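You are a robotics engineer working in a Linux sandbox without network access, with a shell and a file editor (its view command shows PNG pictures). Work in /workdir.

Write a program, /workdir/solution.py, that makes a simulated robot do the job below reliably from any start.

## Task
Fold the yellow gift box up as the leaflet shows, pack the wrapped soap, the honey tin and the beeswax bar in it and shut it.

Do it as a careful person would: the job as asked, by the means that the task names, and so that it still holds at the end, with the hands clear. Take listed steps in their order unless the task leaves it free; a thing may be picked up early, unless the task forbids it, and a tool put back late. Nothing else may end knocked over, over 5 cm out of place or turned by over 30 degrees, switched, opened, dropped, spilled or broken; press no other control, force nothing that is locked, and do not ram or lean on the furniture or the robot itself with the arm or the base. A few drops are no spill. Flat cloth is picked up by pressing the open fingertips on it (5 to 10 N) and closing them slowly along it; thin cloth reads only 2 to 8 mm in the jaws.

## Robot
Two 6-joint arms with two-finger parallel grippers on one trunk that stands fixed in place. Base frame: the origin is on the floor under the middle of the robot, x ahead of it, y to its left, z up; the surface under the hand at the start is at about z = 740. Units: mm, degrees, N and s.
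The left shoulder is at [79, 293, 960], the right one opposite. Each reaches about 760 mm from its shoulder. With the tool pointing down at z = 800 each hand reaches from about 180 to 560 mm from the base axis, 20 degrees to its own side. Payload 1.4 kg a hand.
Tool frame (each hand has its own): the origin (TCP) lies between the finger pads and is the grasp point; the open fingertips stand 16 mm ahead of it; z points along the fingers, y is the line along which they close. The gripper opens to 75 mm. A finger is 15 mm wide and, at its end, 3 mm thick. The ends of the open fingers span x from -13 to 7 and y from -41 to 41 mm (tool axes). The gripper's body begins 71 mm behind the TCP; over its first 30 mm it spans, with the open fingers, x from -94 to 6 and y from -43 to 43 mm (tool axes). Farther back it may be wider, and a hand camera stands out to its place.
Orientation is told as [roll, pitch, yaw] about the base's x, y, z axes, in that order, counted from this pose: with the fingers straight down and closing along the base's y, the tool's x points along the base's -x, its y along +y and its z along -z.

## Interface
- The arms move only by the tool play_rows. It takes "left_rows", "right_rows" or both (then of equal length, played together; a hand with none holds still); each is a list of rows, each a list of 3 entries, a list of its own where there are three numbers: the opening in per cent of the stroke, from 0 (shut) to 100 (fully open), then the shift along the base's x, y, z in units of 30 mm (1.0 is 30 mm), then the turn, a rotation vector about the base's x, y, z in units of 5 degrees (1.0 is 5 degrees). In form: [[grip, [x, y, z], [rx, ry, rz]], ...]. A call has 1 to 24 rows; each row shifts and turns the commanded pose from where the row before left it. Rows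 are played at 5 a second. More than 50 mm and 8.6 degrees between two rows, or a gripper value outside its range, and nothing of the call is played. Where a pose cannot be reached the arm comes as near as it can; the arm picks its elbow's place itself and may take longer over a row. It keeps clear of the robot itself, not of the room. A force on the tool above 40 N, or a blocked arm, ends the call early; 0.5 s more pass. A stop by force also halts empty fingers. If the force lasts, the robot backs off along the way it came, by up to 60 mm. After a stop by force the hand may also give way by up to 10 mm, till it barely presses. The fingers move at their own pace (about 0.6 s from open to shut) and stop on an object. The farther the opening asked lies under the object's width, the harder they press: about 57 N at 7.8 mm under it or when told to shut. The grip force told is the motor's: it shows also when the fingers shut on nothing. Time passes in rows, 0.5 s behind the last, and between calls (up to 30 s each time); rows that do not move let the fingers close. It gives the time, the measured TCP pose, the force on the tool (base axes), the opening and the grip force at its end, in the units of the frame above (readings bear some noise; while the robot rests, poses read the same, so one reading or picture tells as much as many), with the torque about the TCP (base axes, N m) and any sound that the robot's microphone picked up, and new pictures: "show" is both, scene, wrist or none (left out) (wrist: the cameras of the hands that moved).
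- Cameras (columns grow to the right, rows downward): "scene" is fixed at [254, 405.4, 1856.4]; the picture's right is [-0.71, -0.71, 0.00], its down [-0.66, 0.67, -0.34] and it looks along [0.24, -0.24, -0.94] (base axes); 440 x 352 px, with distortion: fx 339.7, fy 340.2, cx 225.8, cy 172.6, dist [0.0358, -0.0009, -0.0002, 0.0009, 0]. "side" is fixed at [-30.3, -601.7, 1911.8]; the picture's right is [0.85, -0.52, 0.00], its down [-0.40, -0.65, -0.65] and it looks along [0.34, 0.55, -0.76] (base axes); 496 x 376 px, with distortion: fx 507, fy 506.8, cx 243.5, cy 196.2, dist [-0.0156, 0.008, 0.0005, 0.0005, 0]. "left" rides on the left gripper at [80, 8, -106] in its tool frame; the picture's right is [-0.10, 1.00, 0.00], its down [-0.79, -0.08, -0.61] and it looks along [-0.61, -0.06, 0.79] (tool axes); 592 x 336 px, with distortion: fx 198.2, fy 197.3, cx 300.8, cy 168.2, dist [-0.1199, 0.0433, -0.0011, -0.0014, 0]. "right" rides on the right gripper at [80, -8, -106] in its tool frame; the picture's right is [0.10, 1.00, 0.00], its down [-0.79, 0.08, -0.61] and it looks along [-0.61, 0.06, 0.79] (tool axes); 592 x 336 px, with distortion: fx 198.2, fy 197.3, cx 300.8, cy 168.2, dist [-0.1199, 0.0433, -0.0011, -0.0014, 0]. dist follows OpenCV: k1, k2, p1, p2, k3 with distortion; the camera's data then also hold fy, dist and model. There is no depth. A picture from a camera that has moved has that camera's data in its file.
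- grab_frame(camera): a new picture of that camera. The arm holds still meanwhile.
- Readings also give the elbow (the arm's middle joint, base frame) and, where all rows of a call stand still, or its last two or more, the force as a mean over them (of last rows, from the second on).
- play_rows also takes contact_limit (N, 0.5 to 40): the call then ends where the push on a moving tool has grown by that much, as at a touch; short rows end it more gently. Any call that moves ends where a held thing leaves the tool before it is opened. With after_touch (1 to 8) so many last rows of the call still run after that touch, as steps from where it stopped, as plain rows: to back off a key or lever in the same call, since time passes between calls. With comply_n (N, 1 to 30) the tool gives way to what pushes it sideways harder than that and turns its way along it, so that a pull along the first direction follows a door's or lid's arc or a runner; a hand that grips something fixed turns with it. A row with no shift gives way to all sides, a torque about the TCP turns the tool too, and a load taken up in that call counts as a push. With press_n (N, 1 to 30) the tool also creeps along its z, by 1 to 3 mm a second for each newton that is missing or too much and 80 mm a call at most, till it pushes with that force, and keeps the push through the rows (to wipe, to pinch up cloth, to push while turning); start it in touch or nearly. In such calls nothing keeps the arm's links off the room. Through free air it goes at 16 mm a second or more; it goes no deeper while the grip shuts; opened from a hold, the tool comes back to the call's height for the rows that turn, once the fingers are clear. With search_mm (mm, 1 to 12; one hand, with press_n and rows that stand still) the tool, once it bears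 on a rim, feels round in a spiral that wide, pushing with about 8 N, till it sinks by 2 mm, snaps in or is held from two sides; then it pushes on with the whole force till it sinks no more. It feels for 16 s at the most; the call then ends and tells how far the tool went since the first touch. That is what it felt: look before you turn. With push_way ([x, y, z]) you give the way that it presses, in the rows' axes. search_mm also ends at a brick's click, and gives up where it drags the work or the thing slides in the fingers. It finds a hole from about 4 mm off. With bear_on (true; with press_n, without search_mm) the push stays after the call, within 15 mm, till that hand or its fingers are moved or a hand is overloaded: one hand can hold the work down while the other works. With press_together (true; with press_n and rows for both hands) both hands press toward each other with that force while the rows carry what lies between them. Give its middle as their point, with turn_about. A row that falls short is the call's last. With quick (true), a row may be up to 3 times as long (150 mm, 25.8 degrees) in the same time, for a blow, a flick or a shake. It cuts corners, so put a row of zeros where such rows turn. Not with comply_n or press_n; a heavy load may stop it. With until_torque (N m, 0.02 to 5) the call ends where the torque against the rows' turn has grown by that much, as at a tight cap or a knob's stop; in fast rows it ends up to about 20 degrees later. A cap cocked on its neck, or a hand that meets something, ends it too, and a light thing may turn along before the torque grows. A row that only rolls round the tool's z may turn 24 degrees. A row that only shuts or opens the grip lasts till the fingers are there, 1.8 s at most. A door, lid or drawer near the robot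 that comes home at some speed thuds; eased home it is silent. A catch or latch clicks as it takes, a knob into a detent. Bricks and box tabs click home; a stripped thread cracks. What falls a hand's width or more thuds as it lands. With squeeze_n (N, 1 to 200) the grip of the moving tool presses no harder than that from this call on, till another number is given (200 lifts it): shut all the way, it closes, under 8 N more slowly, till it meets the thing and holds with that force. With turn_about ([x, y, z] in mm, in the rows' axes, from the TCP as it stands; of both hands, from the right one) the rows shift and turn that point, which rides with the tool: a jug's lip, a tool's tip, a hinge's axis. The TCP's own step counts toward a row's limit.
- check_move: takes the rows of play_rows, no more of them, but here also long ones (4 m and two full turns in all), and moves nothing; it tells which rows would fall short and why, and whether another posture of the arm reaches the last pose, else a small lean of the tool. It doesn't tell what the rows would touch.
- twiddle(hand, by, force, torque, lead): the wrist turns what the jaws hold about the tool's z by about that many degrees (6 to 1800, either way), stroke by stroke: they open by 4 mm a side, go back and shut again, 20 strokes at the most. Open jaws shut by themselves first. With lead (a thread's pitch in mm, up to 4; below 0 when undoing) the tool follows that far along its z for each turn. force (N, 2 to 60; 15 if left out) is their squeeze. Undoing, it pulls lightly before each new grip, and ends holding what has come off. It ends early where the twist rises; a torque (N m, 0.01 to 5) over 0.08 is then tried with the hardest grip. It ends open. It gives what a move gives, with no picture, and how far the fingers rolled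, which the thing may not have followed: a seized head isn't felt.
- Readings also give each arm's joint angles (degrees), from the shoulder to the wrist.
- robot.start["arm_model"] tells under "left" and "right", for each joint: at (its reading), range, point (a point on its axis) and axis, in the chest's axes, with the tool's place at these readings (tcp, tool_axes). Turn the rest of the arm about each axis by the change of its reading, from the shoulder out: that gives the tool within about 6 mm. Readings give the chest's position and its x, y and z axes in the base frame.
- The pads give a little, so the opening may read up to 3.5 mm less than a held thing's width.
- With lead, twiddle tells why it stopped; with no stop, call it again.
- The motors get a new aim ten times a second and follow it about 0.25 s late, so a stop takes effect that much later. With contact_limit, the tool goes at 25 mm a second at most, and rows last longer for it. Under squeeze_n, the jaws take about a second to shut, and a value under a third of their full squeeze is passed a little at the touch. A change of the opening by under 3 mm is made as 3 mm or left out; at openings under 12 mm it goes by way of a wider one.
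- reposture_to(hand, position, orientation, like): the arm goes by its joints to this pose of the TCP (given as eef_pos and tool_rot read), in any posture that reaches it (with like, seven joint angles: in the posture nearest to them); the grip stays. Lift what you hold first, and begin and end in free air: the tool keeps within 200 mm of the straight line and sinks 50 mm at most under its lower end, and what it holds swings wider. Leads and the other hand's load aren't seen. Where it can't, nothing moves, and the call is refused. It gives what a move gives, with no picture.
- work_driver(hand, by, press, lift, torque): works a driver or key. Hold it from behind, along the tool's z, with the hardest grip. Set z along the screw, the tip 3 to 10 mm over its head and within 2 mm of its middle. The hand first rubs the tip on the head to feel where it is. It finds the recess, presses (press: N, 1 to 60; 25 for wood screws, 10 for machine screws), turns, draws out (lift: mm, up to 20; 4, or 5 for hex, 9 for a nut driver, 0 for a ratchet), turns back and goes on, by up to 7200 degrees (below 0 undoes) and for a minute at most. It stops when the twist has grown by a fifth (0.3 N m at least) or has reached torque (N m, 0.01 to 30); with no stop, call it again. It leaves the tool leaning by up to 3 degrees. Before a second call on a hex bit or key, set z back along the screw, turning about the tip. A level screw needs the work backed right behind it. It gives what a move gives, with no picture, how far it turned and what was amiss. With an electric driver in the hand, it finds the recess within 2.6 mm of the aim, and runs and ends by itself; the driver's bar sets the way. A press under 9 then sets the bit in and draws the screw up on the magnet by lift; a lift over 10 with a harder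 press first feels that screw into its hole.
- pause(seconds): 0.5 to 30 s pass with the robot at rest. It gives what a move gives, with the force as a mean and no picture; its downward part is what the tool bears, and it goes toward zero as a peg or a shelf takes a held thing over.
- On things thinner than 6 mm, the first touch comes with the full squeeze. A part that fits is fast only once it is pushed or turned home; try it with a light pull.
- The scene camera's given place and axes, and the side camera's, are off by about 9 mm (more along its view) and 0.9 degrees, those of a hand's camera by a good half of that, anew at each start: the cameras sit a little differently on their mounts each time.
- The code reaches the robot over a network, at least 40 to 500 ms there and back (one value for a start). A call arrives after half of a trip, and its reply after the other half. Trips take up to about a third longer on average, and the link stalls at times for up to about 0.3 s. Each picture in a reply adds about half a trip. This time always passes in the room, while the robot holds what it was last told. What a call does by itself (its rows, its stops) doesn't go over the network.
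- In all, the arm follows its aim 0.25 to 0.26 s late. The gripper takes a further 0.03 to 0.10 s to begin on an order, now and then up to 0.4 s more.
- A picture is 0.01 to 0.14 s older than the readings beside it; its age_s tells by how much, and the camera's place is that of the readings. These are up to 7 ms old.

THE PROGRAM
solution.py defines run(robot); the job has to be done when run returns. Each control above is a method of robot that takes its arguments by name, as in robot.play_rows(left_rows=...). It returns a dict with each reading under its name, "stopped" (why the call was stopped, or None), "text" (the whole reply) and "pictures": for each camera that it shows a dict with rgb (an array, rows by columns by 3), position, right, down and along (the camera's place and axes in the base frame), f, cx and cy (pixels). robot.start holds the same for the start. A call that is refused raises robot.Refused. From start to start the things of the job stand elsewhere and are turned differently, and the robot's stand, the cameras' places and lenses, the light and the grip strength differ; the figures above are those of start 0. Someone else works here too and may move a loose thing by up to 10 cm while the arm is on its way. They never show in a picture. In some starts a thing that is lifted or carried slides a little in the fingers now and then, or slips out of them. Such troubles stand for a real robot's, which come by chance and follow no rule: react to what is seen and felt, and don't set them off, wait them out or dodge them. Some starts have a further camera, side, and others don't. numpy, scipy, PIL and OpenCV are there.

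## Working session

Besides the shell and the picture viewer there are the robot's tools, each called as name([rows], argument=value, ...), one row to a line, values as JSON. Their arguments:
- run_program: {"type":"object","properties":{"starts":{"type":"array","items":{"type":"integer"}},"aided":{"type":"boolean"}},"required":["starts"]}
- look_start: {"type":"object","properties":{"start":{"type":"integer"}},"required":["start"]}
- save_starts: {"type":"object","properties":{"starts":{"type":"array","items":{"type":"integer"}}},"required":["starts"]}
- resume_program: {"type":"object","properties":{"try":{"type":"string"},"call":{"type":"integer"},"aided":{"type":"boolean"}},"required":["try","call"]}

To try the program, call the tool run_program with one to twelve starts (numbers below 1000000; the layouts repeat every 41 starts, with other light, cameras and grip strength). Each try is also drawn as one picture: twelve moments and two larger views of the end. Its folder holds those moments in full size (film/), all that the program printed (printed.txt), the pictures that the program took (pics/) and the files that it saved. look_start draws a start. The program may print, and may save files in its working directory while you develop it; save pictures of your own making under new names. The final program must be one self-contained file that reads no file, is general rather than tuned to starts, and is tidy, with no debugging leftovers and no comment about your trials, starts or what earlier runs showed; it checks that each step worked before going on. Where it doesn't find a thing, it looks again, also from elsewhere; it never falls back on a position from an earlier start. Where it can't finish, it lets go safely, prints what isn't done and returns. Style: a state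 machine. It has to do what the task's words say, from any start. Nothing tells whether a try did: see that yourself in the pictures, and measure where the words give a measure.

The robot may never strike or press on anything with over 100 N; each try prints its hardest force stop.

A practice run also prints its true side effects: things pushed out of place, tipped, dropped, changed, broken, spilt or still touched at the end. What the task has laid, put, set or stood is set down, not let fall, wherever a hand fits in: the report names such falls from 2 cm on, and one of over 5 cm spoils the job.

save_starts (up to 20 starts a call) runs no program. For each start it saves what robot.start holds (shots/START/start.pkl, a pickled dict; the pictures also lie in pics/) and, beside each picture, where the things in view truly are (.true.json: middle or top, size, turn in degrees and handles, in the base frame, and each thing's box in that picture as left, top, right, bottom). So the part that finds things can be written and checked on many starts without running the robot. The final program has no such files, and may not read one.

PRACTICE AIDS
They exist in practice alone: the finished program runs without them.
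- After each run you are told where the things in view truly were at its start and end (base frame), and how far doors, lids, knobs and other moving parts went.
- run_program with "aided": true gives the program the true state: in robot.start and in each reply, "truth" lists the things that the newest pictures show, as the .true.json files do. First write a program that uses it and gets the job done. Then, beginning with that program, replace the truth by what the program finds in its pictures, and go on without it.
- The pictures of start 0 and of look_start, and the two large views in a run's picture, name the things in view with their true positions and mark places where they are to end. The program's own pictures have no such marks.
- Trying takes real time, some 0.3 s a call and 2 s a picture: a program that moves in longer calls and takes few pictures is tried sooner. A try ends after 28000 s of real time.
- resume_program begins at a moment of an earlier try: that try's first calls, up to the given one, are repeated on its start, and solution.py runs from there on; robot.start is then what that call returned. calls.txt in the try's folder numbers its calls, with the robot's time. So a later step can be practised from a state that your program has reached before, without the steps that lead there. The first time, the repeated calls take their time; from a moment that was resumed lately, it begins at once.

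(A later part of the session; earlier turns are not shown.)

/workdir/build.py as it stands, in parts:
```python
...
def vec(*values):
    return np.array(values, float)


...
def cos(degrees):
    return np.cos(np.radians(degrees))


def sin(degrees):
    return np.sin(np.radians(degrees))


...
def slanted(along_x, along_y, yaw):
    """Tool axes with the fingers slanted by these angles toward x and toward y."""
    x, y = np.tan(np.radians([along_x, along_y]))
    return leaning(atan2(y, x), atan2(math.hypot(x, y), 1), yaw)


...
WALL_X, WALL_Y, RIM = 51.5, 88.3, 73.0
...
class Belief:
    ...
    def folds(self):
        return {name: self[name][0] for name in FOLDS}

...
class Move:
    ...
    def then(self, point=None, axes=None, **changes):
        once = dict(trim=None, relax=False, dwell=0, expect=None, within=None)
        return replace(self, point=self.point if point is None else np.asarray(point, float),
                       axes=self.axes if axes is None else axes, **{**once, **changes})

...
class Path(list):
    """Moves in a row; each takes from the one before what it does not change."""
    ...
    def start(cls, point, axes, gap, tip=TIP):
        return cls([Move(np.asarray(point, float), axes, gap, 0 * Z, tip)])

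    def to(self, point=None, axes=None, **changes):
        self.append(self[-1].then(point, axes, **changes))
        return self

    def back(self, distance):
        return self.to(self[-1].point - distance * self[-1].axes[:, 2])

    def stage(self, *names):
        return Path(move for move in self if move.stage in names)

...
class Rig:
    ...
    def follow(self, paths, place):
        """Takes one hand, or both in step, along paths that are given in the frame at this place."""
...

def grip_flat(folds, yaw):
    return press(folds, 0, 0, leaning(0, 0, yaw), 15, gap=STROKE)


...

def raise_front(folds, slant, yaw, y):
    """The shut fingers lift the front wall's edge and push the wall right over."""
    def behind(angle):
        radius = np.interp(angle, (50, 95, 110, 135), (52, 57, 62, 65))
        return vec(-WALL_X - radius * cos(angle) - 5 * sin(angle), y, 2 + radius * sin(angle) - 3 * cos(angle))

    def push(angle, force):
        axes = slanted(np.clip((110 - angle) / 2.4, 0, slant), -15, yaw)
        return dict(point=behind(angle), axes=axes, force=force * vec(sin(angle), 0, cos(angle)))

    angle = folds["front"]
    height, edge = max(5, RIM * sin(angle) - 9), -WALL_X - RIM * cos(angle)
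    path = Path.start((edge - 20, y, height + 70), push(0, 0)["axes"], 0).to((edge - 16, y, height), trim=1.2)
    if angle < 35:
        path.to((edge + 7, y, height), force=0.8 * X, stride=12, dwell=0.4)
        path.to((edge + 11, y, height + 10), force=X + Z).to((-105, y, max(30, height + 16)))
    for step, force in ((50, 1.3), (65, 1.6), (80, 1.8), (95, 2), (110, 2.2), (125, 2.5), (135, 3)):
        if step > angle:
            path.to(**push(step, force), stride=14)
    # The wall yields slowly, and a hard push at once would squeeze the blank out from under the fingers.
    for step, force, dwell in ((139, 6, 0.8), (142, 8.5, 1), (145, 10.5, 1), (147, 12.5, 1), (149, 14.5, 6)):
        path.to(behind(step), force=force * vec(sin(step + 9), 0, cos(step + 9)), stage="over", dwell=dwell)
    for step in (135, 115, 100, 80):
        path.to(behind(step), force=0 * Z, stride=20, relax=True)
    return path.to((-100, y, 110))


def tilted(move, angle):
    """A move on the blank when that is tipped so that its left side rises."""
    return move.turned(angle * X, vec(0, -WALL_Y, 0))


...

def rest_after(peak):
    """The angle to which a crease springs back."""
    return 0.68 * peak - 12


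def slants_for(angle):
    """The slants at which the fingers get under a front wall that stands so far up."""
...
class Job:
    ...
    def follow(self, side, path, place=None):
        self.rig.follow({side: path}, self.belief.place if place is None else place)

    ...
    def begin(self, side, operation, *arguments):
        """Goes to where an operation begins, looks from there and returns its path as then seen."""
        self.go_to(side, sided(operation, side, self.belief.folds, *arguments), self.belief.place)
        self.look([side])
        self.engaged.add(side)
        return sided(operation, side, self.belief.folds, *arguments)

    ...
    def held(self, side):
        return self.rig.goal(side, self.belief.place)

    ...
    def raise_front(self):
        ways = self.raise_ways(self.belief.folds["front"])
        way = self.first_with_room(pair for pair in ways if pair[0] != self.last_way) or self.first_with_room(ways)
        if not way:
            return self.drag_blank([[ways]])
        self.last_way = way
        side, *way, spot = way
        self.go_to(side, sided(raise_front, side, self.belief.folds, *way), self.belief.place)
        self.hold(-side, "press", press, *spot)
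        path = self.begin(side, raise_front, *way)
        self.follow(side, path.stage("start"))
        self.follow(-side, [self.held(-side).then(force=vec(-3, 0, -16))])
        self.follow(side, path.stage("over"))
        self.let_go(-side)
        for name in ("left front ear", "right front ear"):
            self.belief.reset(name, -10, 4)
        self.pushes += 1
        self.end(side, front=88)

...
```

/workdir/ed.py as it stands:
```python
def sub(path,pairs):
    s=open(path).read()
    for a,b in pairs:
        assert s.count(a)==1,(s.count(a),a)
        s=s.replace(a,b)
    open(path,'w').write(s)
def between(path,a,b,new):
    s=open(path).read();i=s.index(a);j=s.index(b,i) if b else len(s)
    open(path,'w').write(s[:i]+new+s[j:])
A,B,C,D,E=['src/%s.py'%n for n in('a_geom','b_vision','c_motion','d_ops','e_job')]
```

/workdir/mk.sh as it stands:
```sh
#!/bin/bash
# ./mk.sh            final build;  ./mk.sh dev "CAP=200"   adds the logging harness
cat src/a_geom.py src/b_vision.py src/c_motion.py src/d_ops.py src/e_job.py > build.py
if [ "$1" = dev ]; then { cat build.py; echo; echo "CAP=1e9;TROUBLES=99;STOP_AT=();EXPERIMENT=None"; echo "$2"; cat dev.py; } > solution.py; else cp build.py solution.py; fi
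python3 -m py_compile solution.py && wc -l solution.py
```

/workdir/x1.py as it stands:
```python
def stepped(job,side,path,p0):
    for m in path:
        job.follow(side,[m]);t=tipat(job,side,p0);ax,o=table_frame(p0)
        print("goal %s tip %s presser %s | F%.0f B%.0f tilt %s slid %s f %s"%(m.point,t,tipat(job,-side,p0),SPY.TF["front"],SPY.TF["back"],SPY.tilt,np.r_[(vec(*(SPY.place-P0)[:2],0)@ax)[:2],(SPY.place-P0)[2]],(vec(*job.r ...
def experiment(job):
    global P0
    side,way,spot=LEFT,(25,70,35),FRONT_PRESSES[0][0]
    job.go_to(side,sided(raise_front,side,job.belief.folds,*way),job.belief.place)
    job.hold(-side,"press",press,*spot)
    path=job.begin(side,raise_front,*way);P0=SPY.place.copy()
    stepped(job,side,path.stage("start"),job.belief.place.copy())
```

resume_program(try="062_start63", call=56, aided=true)

```text
start 63: the program ran to its end; ended at 116 s after 24 calls; force stops 0; side effects: gift box is still touched; gift box front is still touched; picture: runs/063_start63/film.png
truly, at the start (base frame, mm): yellow gift box middle [435.0, 96.0, 741.0], turned -93.0 degrees; wrapped soap middle [448.0, -253.0, 756.0], turned 29.0 degrees; yellow gift box inside top [439.0, 95.0, 743.0], turned -93.0 degrees; honey tin middle [542.0, -404.0, 757.0], turned 32.0 degrees; beeswax bar middle [494.0, -328.0, 756.0], turned 36.0 degrees; yellow gift box right front ear middle [343.0, -8.0, 741.0], turned to -0.0 degrees (shut 90.0, open 0.0); yellow gift box front wall middle [347.0, 99.0, 741.0], turned to 0.0 degrees (shut 90.0, open 0.0); yellow gift box right outer wall middle [429.0, -29.0, 741.0], turned to -0.0 degrees (shut 90.0, open 0.0); yellow gift box right wall top middle [427.0, -69.0, 741.0], turned to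 0.0 degrees (shut 90.0, open 0.0); yellow gift box left front ear middle [353.0, 207.0, 741.0], turned to -0.0 degrees (shut 90.0, open 0.0); yellow gift box right inner wall middle [426.0, -108.0, 741.0], turned to 0.0 degrees (shut 90.0, open 0.0); yellow gift box right back ear middle [516.0, -16.0, 741.0], turned to 0.0 degrees (shut 90.0, open 0.0); yellow gift box left outer wall middle [440.0, 221.0, 741.0], turned to -0.0 degrees (shut 90.0, open 0.0); yellow gift box back wall middle [523.0, 92.0, 741.0], turned to -0.0 degrees (shut 90.0, open 0.0); yellow gift box left wall top middle [442.0, 260.0, 741.0], turned to 0.0 degrees (shut 90.0, open 0.0); yellow gift box left back ear middle [526.0, 199.0, 741.0], turned to 0.0 degrees (shut 90.0, open 0.0)
truly, at the end (base frame, mm): yellow gift box middle [454.0, 96.0, 741.0], turned -101.0 degrees; wrapped soap middle [448.0, -253.0, 756.0], turned 29.0 degrees; yellow gift box inside top [457.0, 95.0, 743.0], turned -101.0 degrees; honey tin middle [542.0, -404.0, 757.0], turned 32.0 degrees; beeswax bar middle [494.0, -328.0, 756.0], turned 36.0 degrees; yellow gift box front wall middle [382.0, 109.0, 771.0], turned to 53.5 degrees (shut 90.0, open 0.0); yellow gift box back wall middle [540.0, 79.0, 742.0], turned to 0.0 degrees (shut 90.0, open 0.0); yellow gift box right back ear middle [518.0, -26.0, 742.0], turned to 0.0 degrees (shut 90.0, open 0.0); yellow gift box right outer wall middle [430.0, -27.0, 742.0], turned to 0.0 degrees (shut 90.0, open 0.0); yellow gift box left front ear middle [403.0, 215.0, 770.0], turned to 0.0 degrees (shut 90.0, open 0.0); yellow gift box right front ear middle [362.0, 3.0, 770.0], turned to 0.0 degrees (shut 90.0, open 0.0); yellow gift box right wall top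 middle [423.0, -66.0, 742.0], turned to -0.0 degrees (shut 90.0, open 0.0); yellow gift box lid middle [625.0, 63.0, 742.0], turned to -0.0 degrees (shut 90.0, open 0.0); yellow gift box left outer wall middle [477.0, 218.0, 742.0], turned to 0.0 degrees (shut 90.0, open 0.0); yellow gift box right lid wing middle [604.0, -39.0, 742.0], turned to 0.0 degrees (shut 90.0, open 0.0); yellow gift box left back ear middle [559.0, 185.0, 742.0], turned to 0.1 degrees (shut 90.0, open 0.0)
truly, parts that move: yellow gift box right front ear turns from 90 (shut) to 0 (open) degrees: -0 at the start, -0 to -0 on the way, 0 at the end; yellow gift box front wall turns from 90 (shut) to 0 (open) degrees: 0 at the start, 0 to 56.6 on the way, 53.5 at the end; yellow gift box right outer wall turns from 90 (shut) to 0 (open) degrees: -0 at the start, -0 to -0 on the way, 0 at the end; yellow gift box right wall top turns from 90 (shut) to 0 (open) degrees: 0 at the start, 0 to 0 on the way, -0 at the end; yellow gift box left front ear turns from 90 (shut) to 0 (open) degrees: -0 at the start, -0 to -0 on the way, 0 at the end; yellow gift box right inner wall turns from 90 (shut) to 0 (open) degrees: 0 at the start, 0 to 0 on the way, -0 at the end; yellow gift box right back ear turns from 90 (shut) to 0 (open) degrees: 0 at the start, 0 to 0 on the way, 0 at the end; yellow gift box left outer wall turns from 90 (shut) to 0 (open) degrees: -0 at the start, -0 to -0 on the way, 0 at the end
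goal [-141.2   35.    82.8] tip [-142.4   36.4   82.2] presser [ 32.2 -27.3  -1.4] | F19 B-0 tilt 0 slid [0. 0. 0.] f [-1.  1. -2.]
goal [-137.2   35.    12.8] tip [-137.9   35.8   13.1] presser [ 32.2 -27.3  -1.4] | F19 B-0 tilt 0 slid [0. 0. 0.] f [0. 0. 4.]
goal [-114.2   35.    12.8] tip [-123.1   35.5    9.1] presser [ 32.4 -27.4  -1.4] | F15 B0 tilt 0 slid [ 1.  0. -1.] f [-3.  0.  2.]
goal [-110.2   35.    22.8] tip [-119.7   35.7   20. ] presser [ 32.4 -27.4  -1.4] | F23 B0 tilt 0 slid [ 1.  0. -1.] f [-3. -1. -4.]
goal [-105.   35.   30.] tip [-116.8   35.7   27.3] presser [ 32.4 -27.4  -1.5] | F29 B0 tilt 0 slid [ 1.  0. -1.] f [-3. -1. -4.]
goal [-88.8  35.   39.9] tip [-111.7   38.    31.4] presser [ 34.1 -28.   -1.2] | F31 B0 tilt 0 slid [ 4.   0.2 -2. ] f [-6.  0. -3.]
goal [-78.7  35.   49.4] tip [-101.9   41.2   39.7] presser [ 37.  -29.1  -1.3] | F37 B0 tilt 0 slid [ 8.   0.3 -4. ] f [-8.  3.  2.]
goal [-66.  35.  56.] tip [-91.9  43.3  47.8] presser [ 39.6 -30.   -1.1] | F42 B-0 tilt 0 slid [13.   0.5 -5. ] f [-9.  2.  1.]
goal [-51.5  35.   59. ] tip [-87.5  43.5  52.2] presser [ 39.7 -30.   -1.2] | F47 B0 tilt 0 slid [13.   0.5 -6. ] f [-12.   3.   3.]
goal [-35.   35.   61.3] tip [-69.6  42.8  59.2] presser [ 43.3 -31.8  -1. ] | F55 B0 tilt 0 slid [20.   0.8 -9. ] f [-10.   3.   4.]
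goal [-19.  35.  56.] tip [-67.4  43.1  59.9] presser [ 43.5 -31.8  -1.2] | F57 B0 tilt 0 slid [20.   0.8 -9. ] f [-12.   2.   8.]
goal [-9.1 35.  50.1] tip [-70.   44.4  56.9] presser [ 43.6 -31.8  -1.2] | F54 B0 tilt 0 slid [21.   0.8 -9. ] f [-14.   3.  11.]
t 116 in <function Spy.__getattr__.<locals>.f at 0x7f70a3a11120>
```

```bash
cd /workdir
python3 - <<'E'
from ed import *
between(D,'def raise_front(','def tilted(','''def raise_front(folds, slant, yaw, y):
    """The shut fingers follow the arc of the front wall's edge and push the wall right over."""
    def behind(angle):
        radius, thickness = np.interp(angle, (20, 50, 80, 135), (69, 64, 61, 65)), np.interp(angle, (20, 85), (13, 4.5))
        x, z = radius * cos(angle) + thickness * sin(angle), radius * sin(angle) - thickness * cos(angle)
        return vec(-WALL_X - x, y, max(z + 2, 5))

    def push(angle):
        force, way = 0.115 * (angle - max(rest, rest_after(angle))), max(angle + 5, 60)
        return dict(point=behind(angle), axes=slanted(np.clip((110 - angle) / 2.4, 0, slant), -15, yaw),
                    force=force * vec(sin(way), 0, cos(way)))

    rest = folds["front"]
    path = Path.start(behind(rest) + vec(-20, 0, 70), push(min(rest, 50))["axes"], 0).to(behind(rest) - 14 * X, trim=1.2)
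    for angle in (rest + 3, *range(135 - 12 * int((124 - rest) / 12), 136, 12)):
        path.to(**push(angle), stride=12, trim=3)
    # The wall yields slowly, and a hard push at once would squeeze the blank out from under the fingers.
    for angle, force, dwell in ((139, 7.5, 0.8), (142, 9, 1), (145, 10.5, 1), (147, 12.5, 1), (149, 14.5, 6)):
        path.to(behind(angle), force=force * vec(sin(angle + 9), 0, cos(angle + 9)), relax=True, dwell=dwell)
    for angle in (135, 115, 100, 80):
        path.to(behind(angle), force=0 * Z, stride=20)
    return path.to((-100, y, 110))


''')
sub(D,[('''def grip_flat(''','''def rest_after(peak):
    """The angle to which a crease springs back."""
    return 0.68 * peak - 12


def grip_flat(''')])
sub(E,[('''def rest_after(peak):
    """The angle to which a crease springs back."""
    return 0.68 * peak - 12


''',''),('''        path = self.begin(side, raise_front, *way)
        self.follow(side, path.stage("start"))
        self.follow(-side, [self.held(-side).then(force=vec(-3, 0, -16))])
        self.follow(side, path.stage("over"))
''','''        self.follow(-side, [self.held(-side).then(force=vec(-4, 0, -16))])
        self.follow(side, self.begin(side, raise_front, *way))
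''')])
E
sed -i 's/    path=job.begin(side,raise_front/    job.follow(-side,[job.held(-side).then(force=vec(-4,0,-16))])\n    path=job.begin(side,raise_front/' x1.py
python3 mkres.py 062_start63 56 x1.py
```

```text
164478
```

resume_program(try="062_start63", call=56, aided=true)

```text
start 63: the program ran to its end; ended at 145 s after 45 calls; force stops 0; side effects: gift box is still touched; picture: runs/064_start63/film.png
truly, at the start (base frame, mm): yellow gift box middle [435.0, 96.0, 741.0], turned -93.0 degrees; wrapped soap middle [448.0, -253.0, 756.0], turned 29.0 degrees; yellow gift box inside top [439.0, 95.0, 743.0], turned -93.0 degrees; honey tin middle [542.0, -404.0, 757.0], turned 32.0 degrees; beeswax bar middle [494.0, -328.0, 756.0], turned 36.0 degrees; yellow gift box right front ear middle [343.0, -8.0, 741.0], turned to -0.0 degrees (shut 90.0, open 0.0); yellow gift box front wall middle [347.0, 99.0, 741.0], turned to 0.0 degrees (shut 90.0, open 0.0); yellow gift box right outer wall middle [429.0, -29.0, 741.0], turned to -0.0 degrees (shut 90.0, open 0.0); yellow gift box right wall top middle [427.0, -69.0, 741.0], turned to 0.0 degrees (shut 90.0, open 0.0); yellow gift box left front ear middle [353.0, 207.0, 741.0], turned to -0.0 degrees (shut 90.0, open 0.0); yellow gift box right inner wall middle [426.0, -108.0, 741.0], turned to 0.0 degrees (shut 90.0, open 0.0); yellow gift box right back ear middle [516.0, -16.0, 741.0], turned to 0.0 degrees (shut 90.0, open 0.0); yellow gift box left outer wall middle [440.0, 221.0, 741.0], turned to -0.0 degrees (shut 90.0, open 0.0); yellow gift box back wall middle [523.0, 92.0, 741.0], turned to -0.0 degrees (shut 90.0, open 0.0); yellow gift box left wall top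 middle [442.0, 260.0, 741.0], turned to 0.0 degrees (shut 90.0, open 0.0); yellow gift box left back ear middle [526.0, 199.0, 741.0], turned to 0.0 degrees (shut 90.0, open 0.0)
truly, at the end (base frame, mm): yellow gift box middle [434.0, 96.0, 741.0], turned -93.0 degrees; wrapped soap middle [448.0, -253.0, 756.0], turned 29.0 degrees; yellow gift box inside top [438.0, 96.0, 743.0], turned -93.0 degrees; honey tin middle [542.0, -404.0, 757.0], turned 32.0 degrees; beeswax bar middle [494.0, -328.0, 756.0], turned 36.0 degrees; yellow gift box back wall middle [522.0, 92.0, 741.0], turned to 0.0 degrees (shut 90.0, open 0.0); yellow gift box right back ear middle [515.0, -15.0, 742.0], turned to 0.0 degrees (shut 90.0, open 0.0); yellow gift box right outer wall middle [428.0, -29.0, 741.0], turned to 0.0 degrees (shut 90.0, open 0.0); yellow gift box front wall middle [381.0, 98.0, 778.0], turned to 87.7 degrees (shut 90.0, open 0.0); yellow gift box right front ear middle [371.0, -8.0, 776.0], turned to -13.1 degrees (shut 90.0, open 0.0); yellow gift box left front ear middle [380.0, 206.0, 776.0], turned to -13.1 degrees (shut 90.0, open 0.0); yellow gift box right wall top middle [426.0, -69.0, 742.0], turned to -0.0 degrees (shut 90.0, open 0.0); yellow gift box lid middle [608.0, 88.0, 741.0], turned to -0.0 degrees (shut 90.0, open 0.0); yellow gift box right lid wing middle [602.0, -15.0, 742.0], turned to 0.0 degrees (shut 90.0, open 0.0); yellow gift box left back ear middle [525.0, 200.0, 742.0], turned to 0.0 degrees (shut 90.0, open 0.0); yellow gift box left outer wall middle [439.0, 221.0, 741.0], turned to 0.0 degrees (shut 90.0, open 0.0)
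truly, parts that move: yellow gift box right front ear turns from 90 (shut) to 0 (open) degrees: -0 at the start, -28.1 to -0 on the way, -13.1 at the end; yellow gift box front wall turns from 90 (shut) to 0 (open) degrees: 0 at the start, 0 to 147.4 on the way, 87.7 at the end; yellow gift box right outer wall turns from 90 (shut) to 0 (open) degrees: -0 at the start, -0 to -0 on the way, 0 at the end; yellow gift box right wall top turns from 90 (shut) to 0 (open) degrees: 0 at the start, 0 to 0 on the way, -0 at the end; yellow gift box left front ear turns from 90 (shut) to 0 (open) degrees: -0 at the start, -28.1 to -0 on the way, -13.1 at the end; yellow gift box right inner wall turns from 90 (shut) to 0 (open) degrees: 0 at the start, 0 to 0 on the way, -0 at the end; yellow gift box right back ear turns from 90 (shut) to 0 (open) degrees: 0 at the start, 0 to 0 on the way, 0 at the end; yellow gift box left outer wall turns from 90 (shut) to 0 (open) degrees: -0 at the start, -0 to -0 on the way, 0 at the end
d [0. 0. 0.] f [-4.  0.  2.]
goal [-109.3   35.    35.3] tip [-112.    35.2   34.7] presser [ 30.7 -26.5  -1.2] | F36 B-0 tilt 0 slid [0. 0. 0.] f [-4. -1. -3.]
goal [-98.7  35.   46. ] tip [-103.    35.5   44.8] presser [ 30.8 -26.5  -1.2] | F47 B0 tilt 0 slid [0. 0. 0.] f [-6.  0.  3.]
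goal [-86.5  35.   54.5] tip [-71.   33.6  63.2] presser [ 30.8 -26.5  -1.2] | F77 B0 tilt 0 slid [1. 0. 0.] f [-8.  2.  3.]
goal [-73.   35.   59.9] tip [-58.5  32.4  65.4] presser [ 30.8 -26.5  -1.2] | F89 B0 tilt 0 slid [1. 0. 0.] f [-0. -0.  0.]
goal [-59.2  35.   63.2] tip [-52.4  33.   65.9] presser [ 30.7 -26.5  -1.2] | F94 B0 tilt 0 slid [1. 0. 0.] f [-4. -0.  1.]
goal [-46.2  35.   64.3] tip [-42.5  33.9  65.1] presser [ 30.7 -26.5  -1.2] | F103 B0 tilt 0 slid [ 1.  0. -1.] f [-5. -1. -0.]
goal [-33.   35.   62.7] tip [-31.4  34.2  62. ] presser [ 30.7 -26.5  -1.2] | F112 B0 tilt 0 slid [ 1.  0. -1.] f [-9. -1.  1.]
goal [-20.3  35.   58.2] tip [-23.5  37.9  53.8] presser [ 30.7 -26.5  -1.2] | F122 B0 tilt 0 slid [ 1.  0. -1.] f [-0.  0. -2.]
goal [-8.7 35.  51.1] tip [-12.9  37.6  47.9] presser [ 30.7 -26.5  -1.2] | F134 B0 tilt 0 slid [ 1.  0. -1.] f [ 1. -0. -1.]
goal [-5.4 35.  48. ] tip [-9.6 39.  43.3] presser [ 30.7 -26.5  -1.3] | F138 B0 tilt 0 slid [ 1.  0. -1.] f [-7.  0.  5.]
goal [-3.  35.  45.6] tip [-7.9 39.1 41.2] presser [ 30.8 -26.5  -1.3] | F140 B0 tilt 0 slid [ 1.  0. -1.] f [-7.  0.  7.]
goal [-0.8 35.  43. ] tip [-6.1 39.3 38.5] presser [ 30.8 -26.5  -1.3] | F143 B0 tilt 0 slid [ 1.  0. -1.] f [-8.  0.  7.]
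goal [ 0.6 35.  41.2] tip [-4.8 39.3 37.2] presser [ 30.8 -26.4  -1.3] | F144 B0 tilt 0 slid [ 1.  0. -1.] f [-5. -0.  9.]
goal [ 1.9 35.  39.3] tip [-3.1 39.5 34. ] presser [ 30.8 -26.4  -1.3] | F147 B0 tilt 0 slid [ 1.  0. -1.] f [-7. -0. 11.]
goal [-8.7 35.  51.1] tip [-15.4  34.7  50.6] presser [ 30.7 -26.4  -1.2] | F132 B0 tilt 0 slid [ 1.  0. -1.] f [-2.  0.  0.]
goal [-28.7  35.   61.5] tip [-33.   35.1  62. ] presser [ 30.7 -26.4  -1.2] | F112 B0 tilt 0 slid [ 1.  0. -1.] f [ 4.  0. -1.]
goal [-45.1  35.   64.3] tip [-45.8  34.9  65.2] presser [ 30.7 -26.4  -1.2] | F102 B0 tilt 0 slid [ 1.  0. -1.] f [ 4. -1. -0.]
goal [-67.2  35.   61.2] tip [-68.9  33.5  62.1] presser [ 30.6 -26.4  -1.2] | F88 B0 tilt 0 slid [ 1.  0. -1.] f [ 4. -1. -1.]
goal [-100.   35.  110.] tip [-100.8   32.5  111.5] presser [ 30.6 -26.4  -1.2] | F88 B0 tilt 0 slid [ 1.  0. -1.] f [ 5. -0. -1.]
t 145 in <function Spy.__getattr__.<locals>.f at 0x7f8d23a09260>
```

```bash
cd /workdir; cat d15.py; python3 d15.py 062 | cut -c1-260 | head -80
```

```text
from rec import *
for d in sorted(glob.glob('runs/%s_start*'%sys.argv[1])):
    if len(sys.argv)>2 and d.split('start')[1] not in sys.argv[2:]: continue
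    R=Run(d[5:]);log=open(d+'/log.txt').read().splitlines()
    for l in log:
        if 'begin' in l and 'roll_wall' in l:
            n0=int(l.split()[0]);h=l.split()[3];side=1 if h=='left' else -1
            ks=[n for n in range(n0,min(n0+25,len(R.recs))) if R.recs[n][2].get('squeeze_n')==10]
            if not ks: print(d,l);continue
            print(d[14:],h,ks[0],'F%.0f B%.0f'%tuple(R.truth(ks[0])[1][k] for k in('front','back')),end='');s=''
            for n in range(ks[0]-2,min(ks[0]+5,len(R.recs))):
                if h+'_rows' not in R.recs[n][2]: continue
                rd=R.readings(n);B=R.belief(n);ax,o=table_frame(B.place);A=B.true_posture(side,read_joints(rd,side));tip=(A.tcp+A.axes@TIP-o)@ax;F=R.truth(n)[1]
                s+=' | g%.1f y%.0f z%.0f f%.0f %.0f,%.0f,%.0f%s'%(rd[h+'_finger_gap'],abs(tip[1]),tip[2],rd[h+'_wrist_force'][2],*(F[SIDE[side]+k] for k in('outer','top','inner')),' C'*('click' in R.recs[n][3]['text']))
                if 'click' in R.recs[n][3]['text']: break
            print(s)
45 right 215 F85 B88 | g39.7 y70 z35 f1 90,69,78 | g8.4 y84 z24 f1 90,68,112 | g9.0 y84 z24 f1 90,67,112 | g9.2 y84 z10 f13 90,69,111 | g9.2 y84 z10 f14 90,69,111 | g8.4 y85 z24 f1 90,65,115 | g8.8 y85 z24 f-0 90,65,115
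runs/062_start45 261 413.4   begin right roll_wall []
45 right 337 F85 B67 | g38.0 y71 z54 f8 91,-7,131 | g8.4 y85 z42 f2 90,55,124 | g8.8 y85 z42 f2 90,58,121 | g9.9 y84 z15 f9 90,60,120 | g9.7 y84 z11 f8 90,61,119 | g8.4 y87 z11 f1 90,57,122 | g8.8 y87 z11 f0 90,59,121
47 right 217 F83 B88 | g40.5 y69 z36 f2 90,74,70 | g8.5 y83 z28 f3 90,68,112 | g8.8 y82 z28 f2 90,68,112 | g9.5 y84 z11 f14 90,72,108 | g9.5 y84 z10 f12 90,72,108 | g8.5 y82 z25 f0 90,67,113 | g8.8 y82 z25 f-1 90,67,113
runs/062_start47 259 399.4   begin right roll_wall []
runs/062_start47 298 461.6   begin right roll_wall []
runs/062_start47 325 519.9 TROUBLE the box does not look as expected ['roll_wall', 'station', 'bring', 'hold', 'f', 'begin', 'f', 'look']
50 right 229 F85 B87 | g39.6 y69 z37 f2 90,88,55 | g8.5 y83 z29 f2 90,69,111 | g9.0 y83 z29 f1 90,69,111 | g9.9 y80 z9 f8 90,81,99 C
50 left 244 F88 B88 | g40.2 y69 z33 f1 90,99,45 | g8.5 y81 z27 f1 90,70,110 | g9.2 y82 z26 f2 90,70,110 | g9.4 y84 z10 f12 90,85,95 C
51 right 251 F86 B88 | g40.0 y70 z38 f0 90,99,42 | g8.6 y83 z30 f3 90,71,109 | g9.0 y83 z30 f3 90,71,109 | g9.4 y85 z7 f12 90,87,93 C
51 left 266 F89 B89 | g40.0 y70 z34 f4 90,100,45 | g8.6 y84 z27 f6 90,70,110 | g9.0 y84 z27 f6 90,70,110 | g9.4 y85 z10 f8 90,82,98 C
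55 right 237 F84 B88 | g39.6 y69 z37 f1 90,81,64 | g8.4 y83 z31 f3 90,69,111 | g9.1 y83 z31 f2 90,69,111 | g9.4 y81 z8 f9 90,80,100 C
55 left 252 F88 B88 | g40.1 y69 z34 f1 90,100,44 | g8.6 y82 z27 f4 90,68,112 | g9.1 y81 z27 f2 90,69,111 | g9.4 y83 z9 f10 90,84,96 C
56 right 222 F88 B87 | g40.2 y69 z39 f2 90,91,51 | g8.4 y82 z32 f3 90,70,110 | g9.0 y82 z32 f3 90,70,110 | g9.2 y82 z9 f12 90,84,96 C
56 left 237 F88 B87 | g40.0 y71 z34 f3 90,100,45 | g8.6 y84 z29 f4 90,72,108 | g9.0 y84 z29 f4 90,72,108 | g9.4 y85 z10 f10 90,84,96 C
58 right 223 F88 B88 | g39.0 y72 z34 f0 90,90,55 | g8.4 y84 z27 f3 90,68,112 | g9.0 y84 z27 f2 90,68,112 | g9.4 y86 z8 f12 90,83,98 C
58 left 238 F88 B88 | g40.0 y71 z31 f2 90,99,47 | g8.5 y83 z24 f5 90,68,112 | g9.0 y84 z24 f4 90,68,112 | g9.4 y84 z8 f10 90,83,97 C
59 right 237 F86 B88 | g40.0 y69 z38 f1 90,90,54 | g8.6 y83 z29 f2 90,68,112 | g9.0 y83 z29 f2 90,68,112 | g9.4 y84 z9 f10 90,83,97 C
59 left 252 F88 B88 | g39.6 y69 z34 f3 90,100,45 | g8.6 y83 z27 f6 90,71,109 | g9.0 y83 z27 f5 90,71,109 | g9.4 y84 z9 f11 90,84,97 C
60 right 264 F88 B89 | g40.3 y68 z37 f2 90,91,51 | g8.6 y81 z31 f2 90,68,112 | g9.1 y81 z31 f2 90,68,112 | g9.4 y83 z9 f10 90,83,98 C
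60 left 279 F88 B89 | g40.3 y70 z31 f2 90,100,46 | g8.6 y82 z26 f6 90,72,108 | g9.1 y83 z26 f5 90,72,108 | g9.4 y84 z8 f9 90,83,97 C
61 right 239 F88 B88 | g40.0 y70 z31 f0 90,88,59 | g8.5 y83 z24 f2 90,69,111 | g8.9 y83 z24 f0 90,69,111 | g9.2 y83 z8 f11 90,80,100 C
runs/062_start61 247 442.7   begin left roll_wall []
61 left 278 F88 B88 | g38.9 y75 z29 f2 88,73,78 | g8.5 y87 z20 f0 90,69,111 | g8.9 y87 z20 f1 90,69,111 | g9.2 y87 z10 f11 90,83,98 C
64 right 233 F85 B88 | g40.0 y72 z37 f1 90,88,55 | g8.4 y85 z29 f2 90,68,112 | g9.0 y85 z29 f1 90,68,112 | g9.3 y86 z18 f1 90,81,99 C
64 right 316 F89 B91 | g40.3 y73 z23 f-1 90,81,99 | g8.4 y85 z16 f0 90,80,100 | g9.0 y84 z17 f-0 90,80,100 | g9.3 y88 z10 f11 90,80,100 | g9.3 y88 z10 f11 90,80,100 | g8.4 y85 z22 f0 90,81,100 | g9.3 y85 z22 f-0 90,81,100
64 right 357 F88 B90 | g40.3 y73 z24 f-1 90,87,93 | g8.4 y80 z16 f-0 90,87,94 | g9.3 y80 z16 f-0 90,86,94 | g9.6 y82 z11 f10 90,86,94 | g9.3 y82 z10 f10 90,86,94 | g8.7 y80 z28 f-1 90,88,92 | g9.3 y80 z28 f-0 90,88,92
```

```bash
cd /workdir; sed -n '/PACK/,$p' runs/062_start50/log.txt | cut -c1-250 | head -50; grep -n "def spot_good" -B32 -A62 src/b_vision.py
```

```text
251 403.7 PACK beeswax bar at [481. 178.  21.] {'l': 'latch'} | true Ri100 F89 Ro90 Rfe90 Rt80 B88 Rbe90 Lfe90 Lo90 Lbe90 Lt85 Li95 Rw6
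251 403.7   begin left grip_wall [52]
256 408.5   look [1] dplace [ 7.2 -9.2  0.8] 
258 412.2   carry left wall [[480.0, 149.0, 31.0], [480.0, 120.0, 40.0]]
265 422.6   goods ['right'] [(' bar', array([320., -98., 111.]), array([-1.8, -6.8, -1.6]))]
265 422.6   pick beeswax bar right [320.2 -97.8 111.4] ((30, 0),) true [[322.0, -91.0, 756.0], -67.0]
267 425.8   goods ['right'] [(' bar', array([321., -99., 111.]), array([-0.5, -7.8, -2.5]))]
269 428.3 TROUBLE the right hand has stopped 12 mm short ['pack', 'f', 'pick', 'follow', 'follow', 'verify']
279 439.6   look [1, -1] dplace [ 5.2 -9.   0.2] Lw 3/-0 Rw 5/6 Lid 0/-0 Tk 1/0
279 439.6 PACK beeswax bar at [479. 121.  40.]  | true Ri100 F89 Ro90 Rfe90 Rt80 B89 Rbe90 Lfe90 Lo90 Lbe89 Lt84 Li95 Rw6
283 443.5   goods ['scene', 'side'] [('soap', array([408., -73., 104.]), array([ 2. , -9.7, -2.5])), (' bar', array([365., -95., 112.]), array([  5.3, -11.5,   1.4])), (' tin', array([ 239., -125.,   51.]), array([  2.4,  -6.3, -57.6]))]
285 447.4   goods ['right'] []
289 449.8   goods ['right', 'scene', 'side'] [('soap', array([407., -73., 101.]), array([ 1.1, -9.8, -4.8])), (' bar', array([366., -96., 112.]), array([  5.6, -11.9,   1.4])), (' tin', array([ 238., -126.,   27.]), array([  0.9,  -7. , -82.1]))]
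289 449.8   pick beeswax bar right [365.6 -95.9 327.4] ((-30, 0),) true [[360.0, -84.0, 756.0], -69.0]
291 453.4   goods ['right'] []
293 455.8 TROUBLE the right hand has stopped 12 mm short ['pack', 'fetch', 'f', 'pick', 'follow', 'follow', 'verify']
303 464.1   look [1, -1] dplace [ 5.1 -9.   0.4] Lw 2/-0 Rw 7/6 Lid 0/-0 Tk 1/0
303 464.1 PACK beeswax bar at [479. 121.  40.]  | true Ri100 F89 Ro90 Rfe90 Rt80 B89 Rbe90 Lfe90 Lo90 Lbe89 Lt84 Li95 Rw6
307 468.3   goods ['scene', 'side'] [('soap', array([407., -72., 101.]), array([  1.7, -10. ,  -3.9])), (' bar', array([365., -96., 112.]), array([  5.3, -11.8,   1.4])), (' tin', array([ 238., -126.,   27.]), array([  0.7,  -7. , -82.2]))]
309 472.3   goods ['right'] []
313 474.7   goods ['right', 'scene', 'side'] [('soap', array([408., -72., 104.]), array([  2.7, -10.2,  -1.5])), (' bar', array([365., -96., 112.]), array([  5.3, -11.8,   1.4])), (' tin', array([ 238., -126.,   27.]), array([  0.7,  -7. , -82.1]))]
313 474.7   pick beeswax bar right [365.3 -95.8 327.4] ((-30, 0),) true [[360.0, -84.0, 756.0], -69.0]
315 478.5   goods ['right'] []
317 480.9 TROUBLE the right hand has stopped 11 mm short ['pack', 'fetch', 'f', 'pick', 'follow', 'follow', 'verify']
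327 489.2   look [1, -1] dplace [ 5.  -9.2  0.2] Lw 3/-0 Rw 7/6 Lid 0/-0 Tk 1/0
327 489.2 PACK beeswax bar at [479. 121.  40.]  | true Ri100 F89 Ro90 Rfe90 Rt80 B89 Rbe90 Lfe90 Lo90 Lbe89 Lt84 Li95 Rw6
331 493.1   goods ['scene', 'side'] [('soap', array([406., -71., 101.]), array([  1.4, -10.4,  -3.9])), (' bar', array([365., -96., 112.]), array([  5.1, -11.6,   1.4])), (' tin', array([ 239., -125.,   51.]), array([  2. ,  -6.3, -57.7]))]
333 496.8   goods ['right'] []
337 499.2   goods ['right', 'scene', 'side'] [('soap', array([406., -71., 101.]), array([  1.4, -10.4,  -3.9])), (' bar', array([365., -96., 112.]), array([  5.2, -11.8,   1.4])), (' tin', array([ 238., -126.,   27.]), array([  0.6,  -7.1, -82.2]))]
337 499.2   pick beeswax bar right [365.2 -95.8 327.4] ((-30, 0),) true [[360.0, -84.0, 756.0], -69.0]
339 502.9   goods ['right'] [(' bar', array([361., -91., 110.]), array([ 1.2, -7. , -0.9]))]
341 505.2 TROUBLE the right hand has stopped 11 mm short ['pack', 'fetch', 'f', 'pick', 'follow', 'follow', 'verify']
351 513.5   look [1, -1] dplace [ 4.8 -9.6  0.3] Lw 2/-0 Rw 7/6 Lid -0/-0 Tk 1/0
351 513.5 PACK beeswax bar at [479. 120.  40.]  | true Ri100 F89 Ro90 Rfe90 Rt80 B89 Rbe90 Lfe90 Lo90 Lbe89 Lt84 Li95 Rw6
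355 517.4   goods ['scene', 'side'] [('soap', array([406., -70., 101.]), array([  2.1, -10.1,  -3.9])), (' bar', array([367., -95., 112.]), array([  6.5, -11.7,   1.5])), (' tin', array([ 237., -127.,   31.]), array([ -0.1,  -7.6, -77.5]))]
357 521.2   goods ['right'] [(' bar', array([363., -90., 110.]), array([ 3.3, -7.3, -1.5]))]
357 521.2   pick beeswax bar right [363.3 -90.3 324.5] ((-30, 0),) true [[360.0, -83.0, 756.0], -69.0]
359 525.0   goods ['right'] []
363 529.0 TROUBLE the right hand has stopped 10 mm short ['pack', 'fetch', 'f', 'pick', 'follow', 'follow', 'verify']
373-
374-SOAP = Good("wrapped soap", 78, 48, 17, (8, -21, CARD))
375-WAX = Good("beeswax bar", 75, 34, 16, (4, 29, CARD))
376-TIN = Good("honey tin", 56, 56, 18, (4, -16, CARD + SOAP.height))
377-GOODS = (SOAP, WAX, TIN)
378-BOARD_SIZE = vec(130, 280, 8)
379-LEAFLET_SIZE = vec(430, 300, 275)
380-
381-
382-def blobs(mask):
383-    return [c[:, 0] for c in cv2.findContours(np.uint8(mask), cv2.RETR_LIST, cv2.CHAIN_APPROX_NONE)[0]]
384-
385-
386-def standing_out(good, view):
387-    """The colour map in which a good is brighter than its surroundings, and levels to cut it at."""
388-    if good is SOAP:
389-        return -view.warm, np.arange(-0.28, 0.06, 0.04)
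390-    if good is WAX:
391-        return view.yellow, np.arange(0.31, 0.8, 0.05)
392-    return -view.yellow, np.arange(-0.46, -0.05, 0.04)
393-
394-
395-def looks_like(good, view, inside, ring):
396-    warm, yellow = view.warm[inside], view.yellow[inside]
397-    if good is SOAP:
398-        green = (warm < max(0.02, np.median(view.warm[ring]) - 0.22)) & (yellow > 0.15)
399-        return green.mean() > 0.12 and np.percentile(yellow, 10) < min(np.median(yellow[green]) - 0.1, 0.42)
400-    if good is WAX:
401-        return np.median(warm) > 0.33 * np.median(yellow) and np.median(view.light[inside]) > 0.45
402-    return np.median(view.light[inside]) > 0.5 and np.percentile(view.warm[ring], 22) > np.median(warm) + 0.02
403-
404-
405:def spot_good(good, view, camera, support):
406-    """Each (misfit, place) at which a view shows something of a good's colour, shape and size."""
407-    image, levels = standing_out(good, view)
408-    height, spots = support + good.height * (1 if good.round else 0.5), []
409-    for contour in (c for level in levels for c in blobs(image > level) if 24 < len(c) < 600):
410-        if contour.min() < 1 or (contour.max(0) > np.flip(image.shape) - 2).any():
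411-            continue
412-        hull = cv2.convexHull(contour)
413-        outline = np.float32(view.cast(camera, hull[:, 0], height)[:, :2])
414-        centre, size, yaw = cv2.minAreaRect(outline)
415-        yaw += 90 * (size[1] > size[0])
416-        ray = vec(*centre, height) - camera[1]
417-        pixel = norm(ray) / view.focal[0]
418-        if not (120 < centre[0] < 950 and abs(centre[1]) < 650) or norm(ray) > -2.2 * ray[2]:
419-            continue
420-        # Seen at a slant, a block's sides widen its outline; of the tin only the top is white.
421-        slant = -7 if good.round else np.abs(ray @ rot(yaw * Z))[:2] / -ray[2] * good.height
422-        misfit = norm((np.sort(size)[::-1] + pixel / 2 - vec(good.length, good.width) - slant) / (4 + pixel))
423-        fill = cv2.contourArea(outline) / max(size[0] * size[1], 1)
424-        misfit += abs(fill - (0.79 if good.round else 0.93)) / 0.12
425-        if misfit > 2.5:
426-            continue
427-        inside = cv2.fillPoly(np.zeros(image.shape, np.uint8), [hull], 1)
428-        distance = cv2.distanceTransform(1 - inside, cv2.DIST_L2, 3) * pixel
429-        inside, ring = inside > 0, (distance > 2 + pixel) & (distance < 11 + pixel)
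430-        if good.round and pixel < 1.6:      # from close by, the tin's gold rim shows round its label
431-            ring = (distance > 0) & (distance < 3 + pixel)
432-        contrast = np.median(image[inside]) - np.percentile(image[ring], 65)
433-        if contrast > 0.09 and np.mean(view.yellow[ring] < 0.13) < 0.35 and looks_like(good, view, inside, ring):
434-            spots.append((misfit + 0.1 / contrast, vec(*centre, yaw)))
435-    return spots
436-
437-
438-def spot_board(view, camera, goods):
439-    """The place of the pale board, near the goods that have been seen."""
440-    if not goods:
441-        return None
442-    middle, cell, half = np.mean(goods, 0)[:2], 5, 36
443-    steps = np.arange(-half - 30, half + 31) * cell
444-    ground = np.stack(np.meshgrid(steps, steps, [0]), -1)[:, :, 0] + vec(*middle, TABLE + BOARD_SIZE[2])
445-    u, v = np.moveaxis(view.project(camera, ground), -1, 0)
446-    colour, known = sample(view.yellow + view.warm, u, v), sample(view.usable, u, v) > 0.9
447-    if known.sum() < 100:
448-        return None
449-    evidence = np.float32(np.clip((np.median(colour[known]) - 0.13 - colour) / 0.08, -1, 1) * known)
450-    for place in goods:
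451-        evidence[norm(ground[..., :2] - place[:2]) < 42] = 1
452-    best = (-np.inf,)
453-    for yaw in range(0, 180, 3):
454-        corners = block((0, 0, yaw), *BOARD_SIZE)[[0, 2, 6, 4], :2]
455-        shape = cv2.fillPoly(np.zeros((2 * half + 1,) * 2, np.float32), [np.int32((corners / cell + half) * 8)], 1, shift=3)
456-        _, score, _, spot = cv2.minMaxLoc(cv2.matchTemplate(evidence, 2 * shape - grown(shape, 3), cv2.TM_CCORR))
457-        best = max(best, (score, *(middle + steps[np.add(spot, half)]), yaw))
458-    return vec(*best[1:])
459-
460-
461-def spot_leaflet(view, camera):
462-    """The corners of the tent that the leaflet forms, from its white face in a fixed camera."""
463-    white = np.uint8((view.yellow < 0.17) & (view.light > 0.55))
464-    white = cv2.morphologyEx(white, cv2.MORPH_CLOSE, np.ones((3, 3)))
465-    outlines = [np.float32(view.cast(camera, c, TABLE)[:, :2]) for c in blobs(white) if len(c) > 120]
466-    sheets = [o for o in outlines if min(cv2.minAreaRect(o)[1]) > 130 and o[:, 0].mean() > 520]
467-    if not sheets:
```

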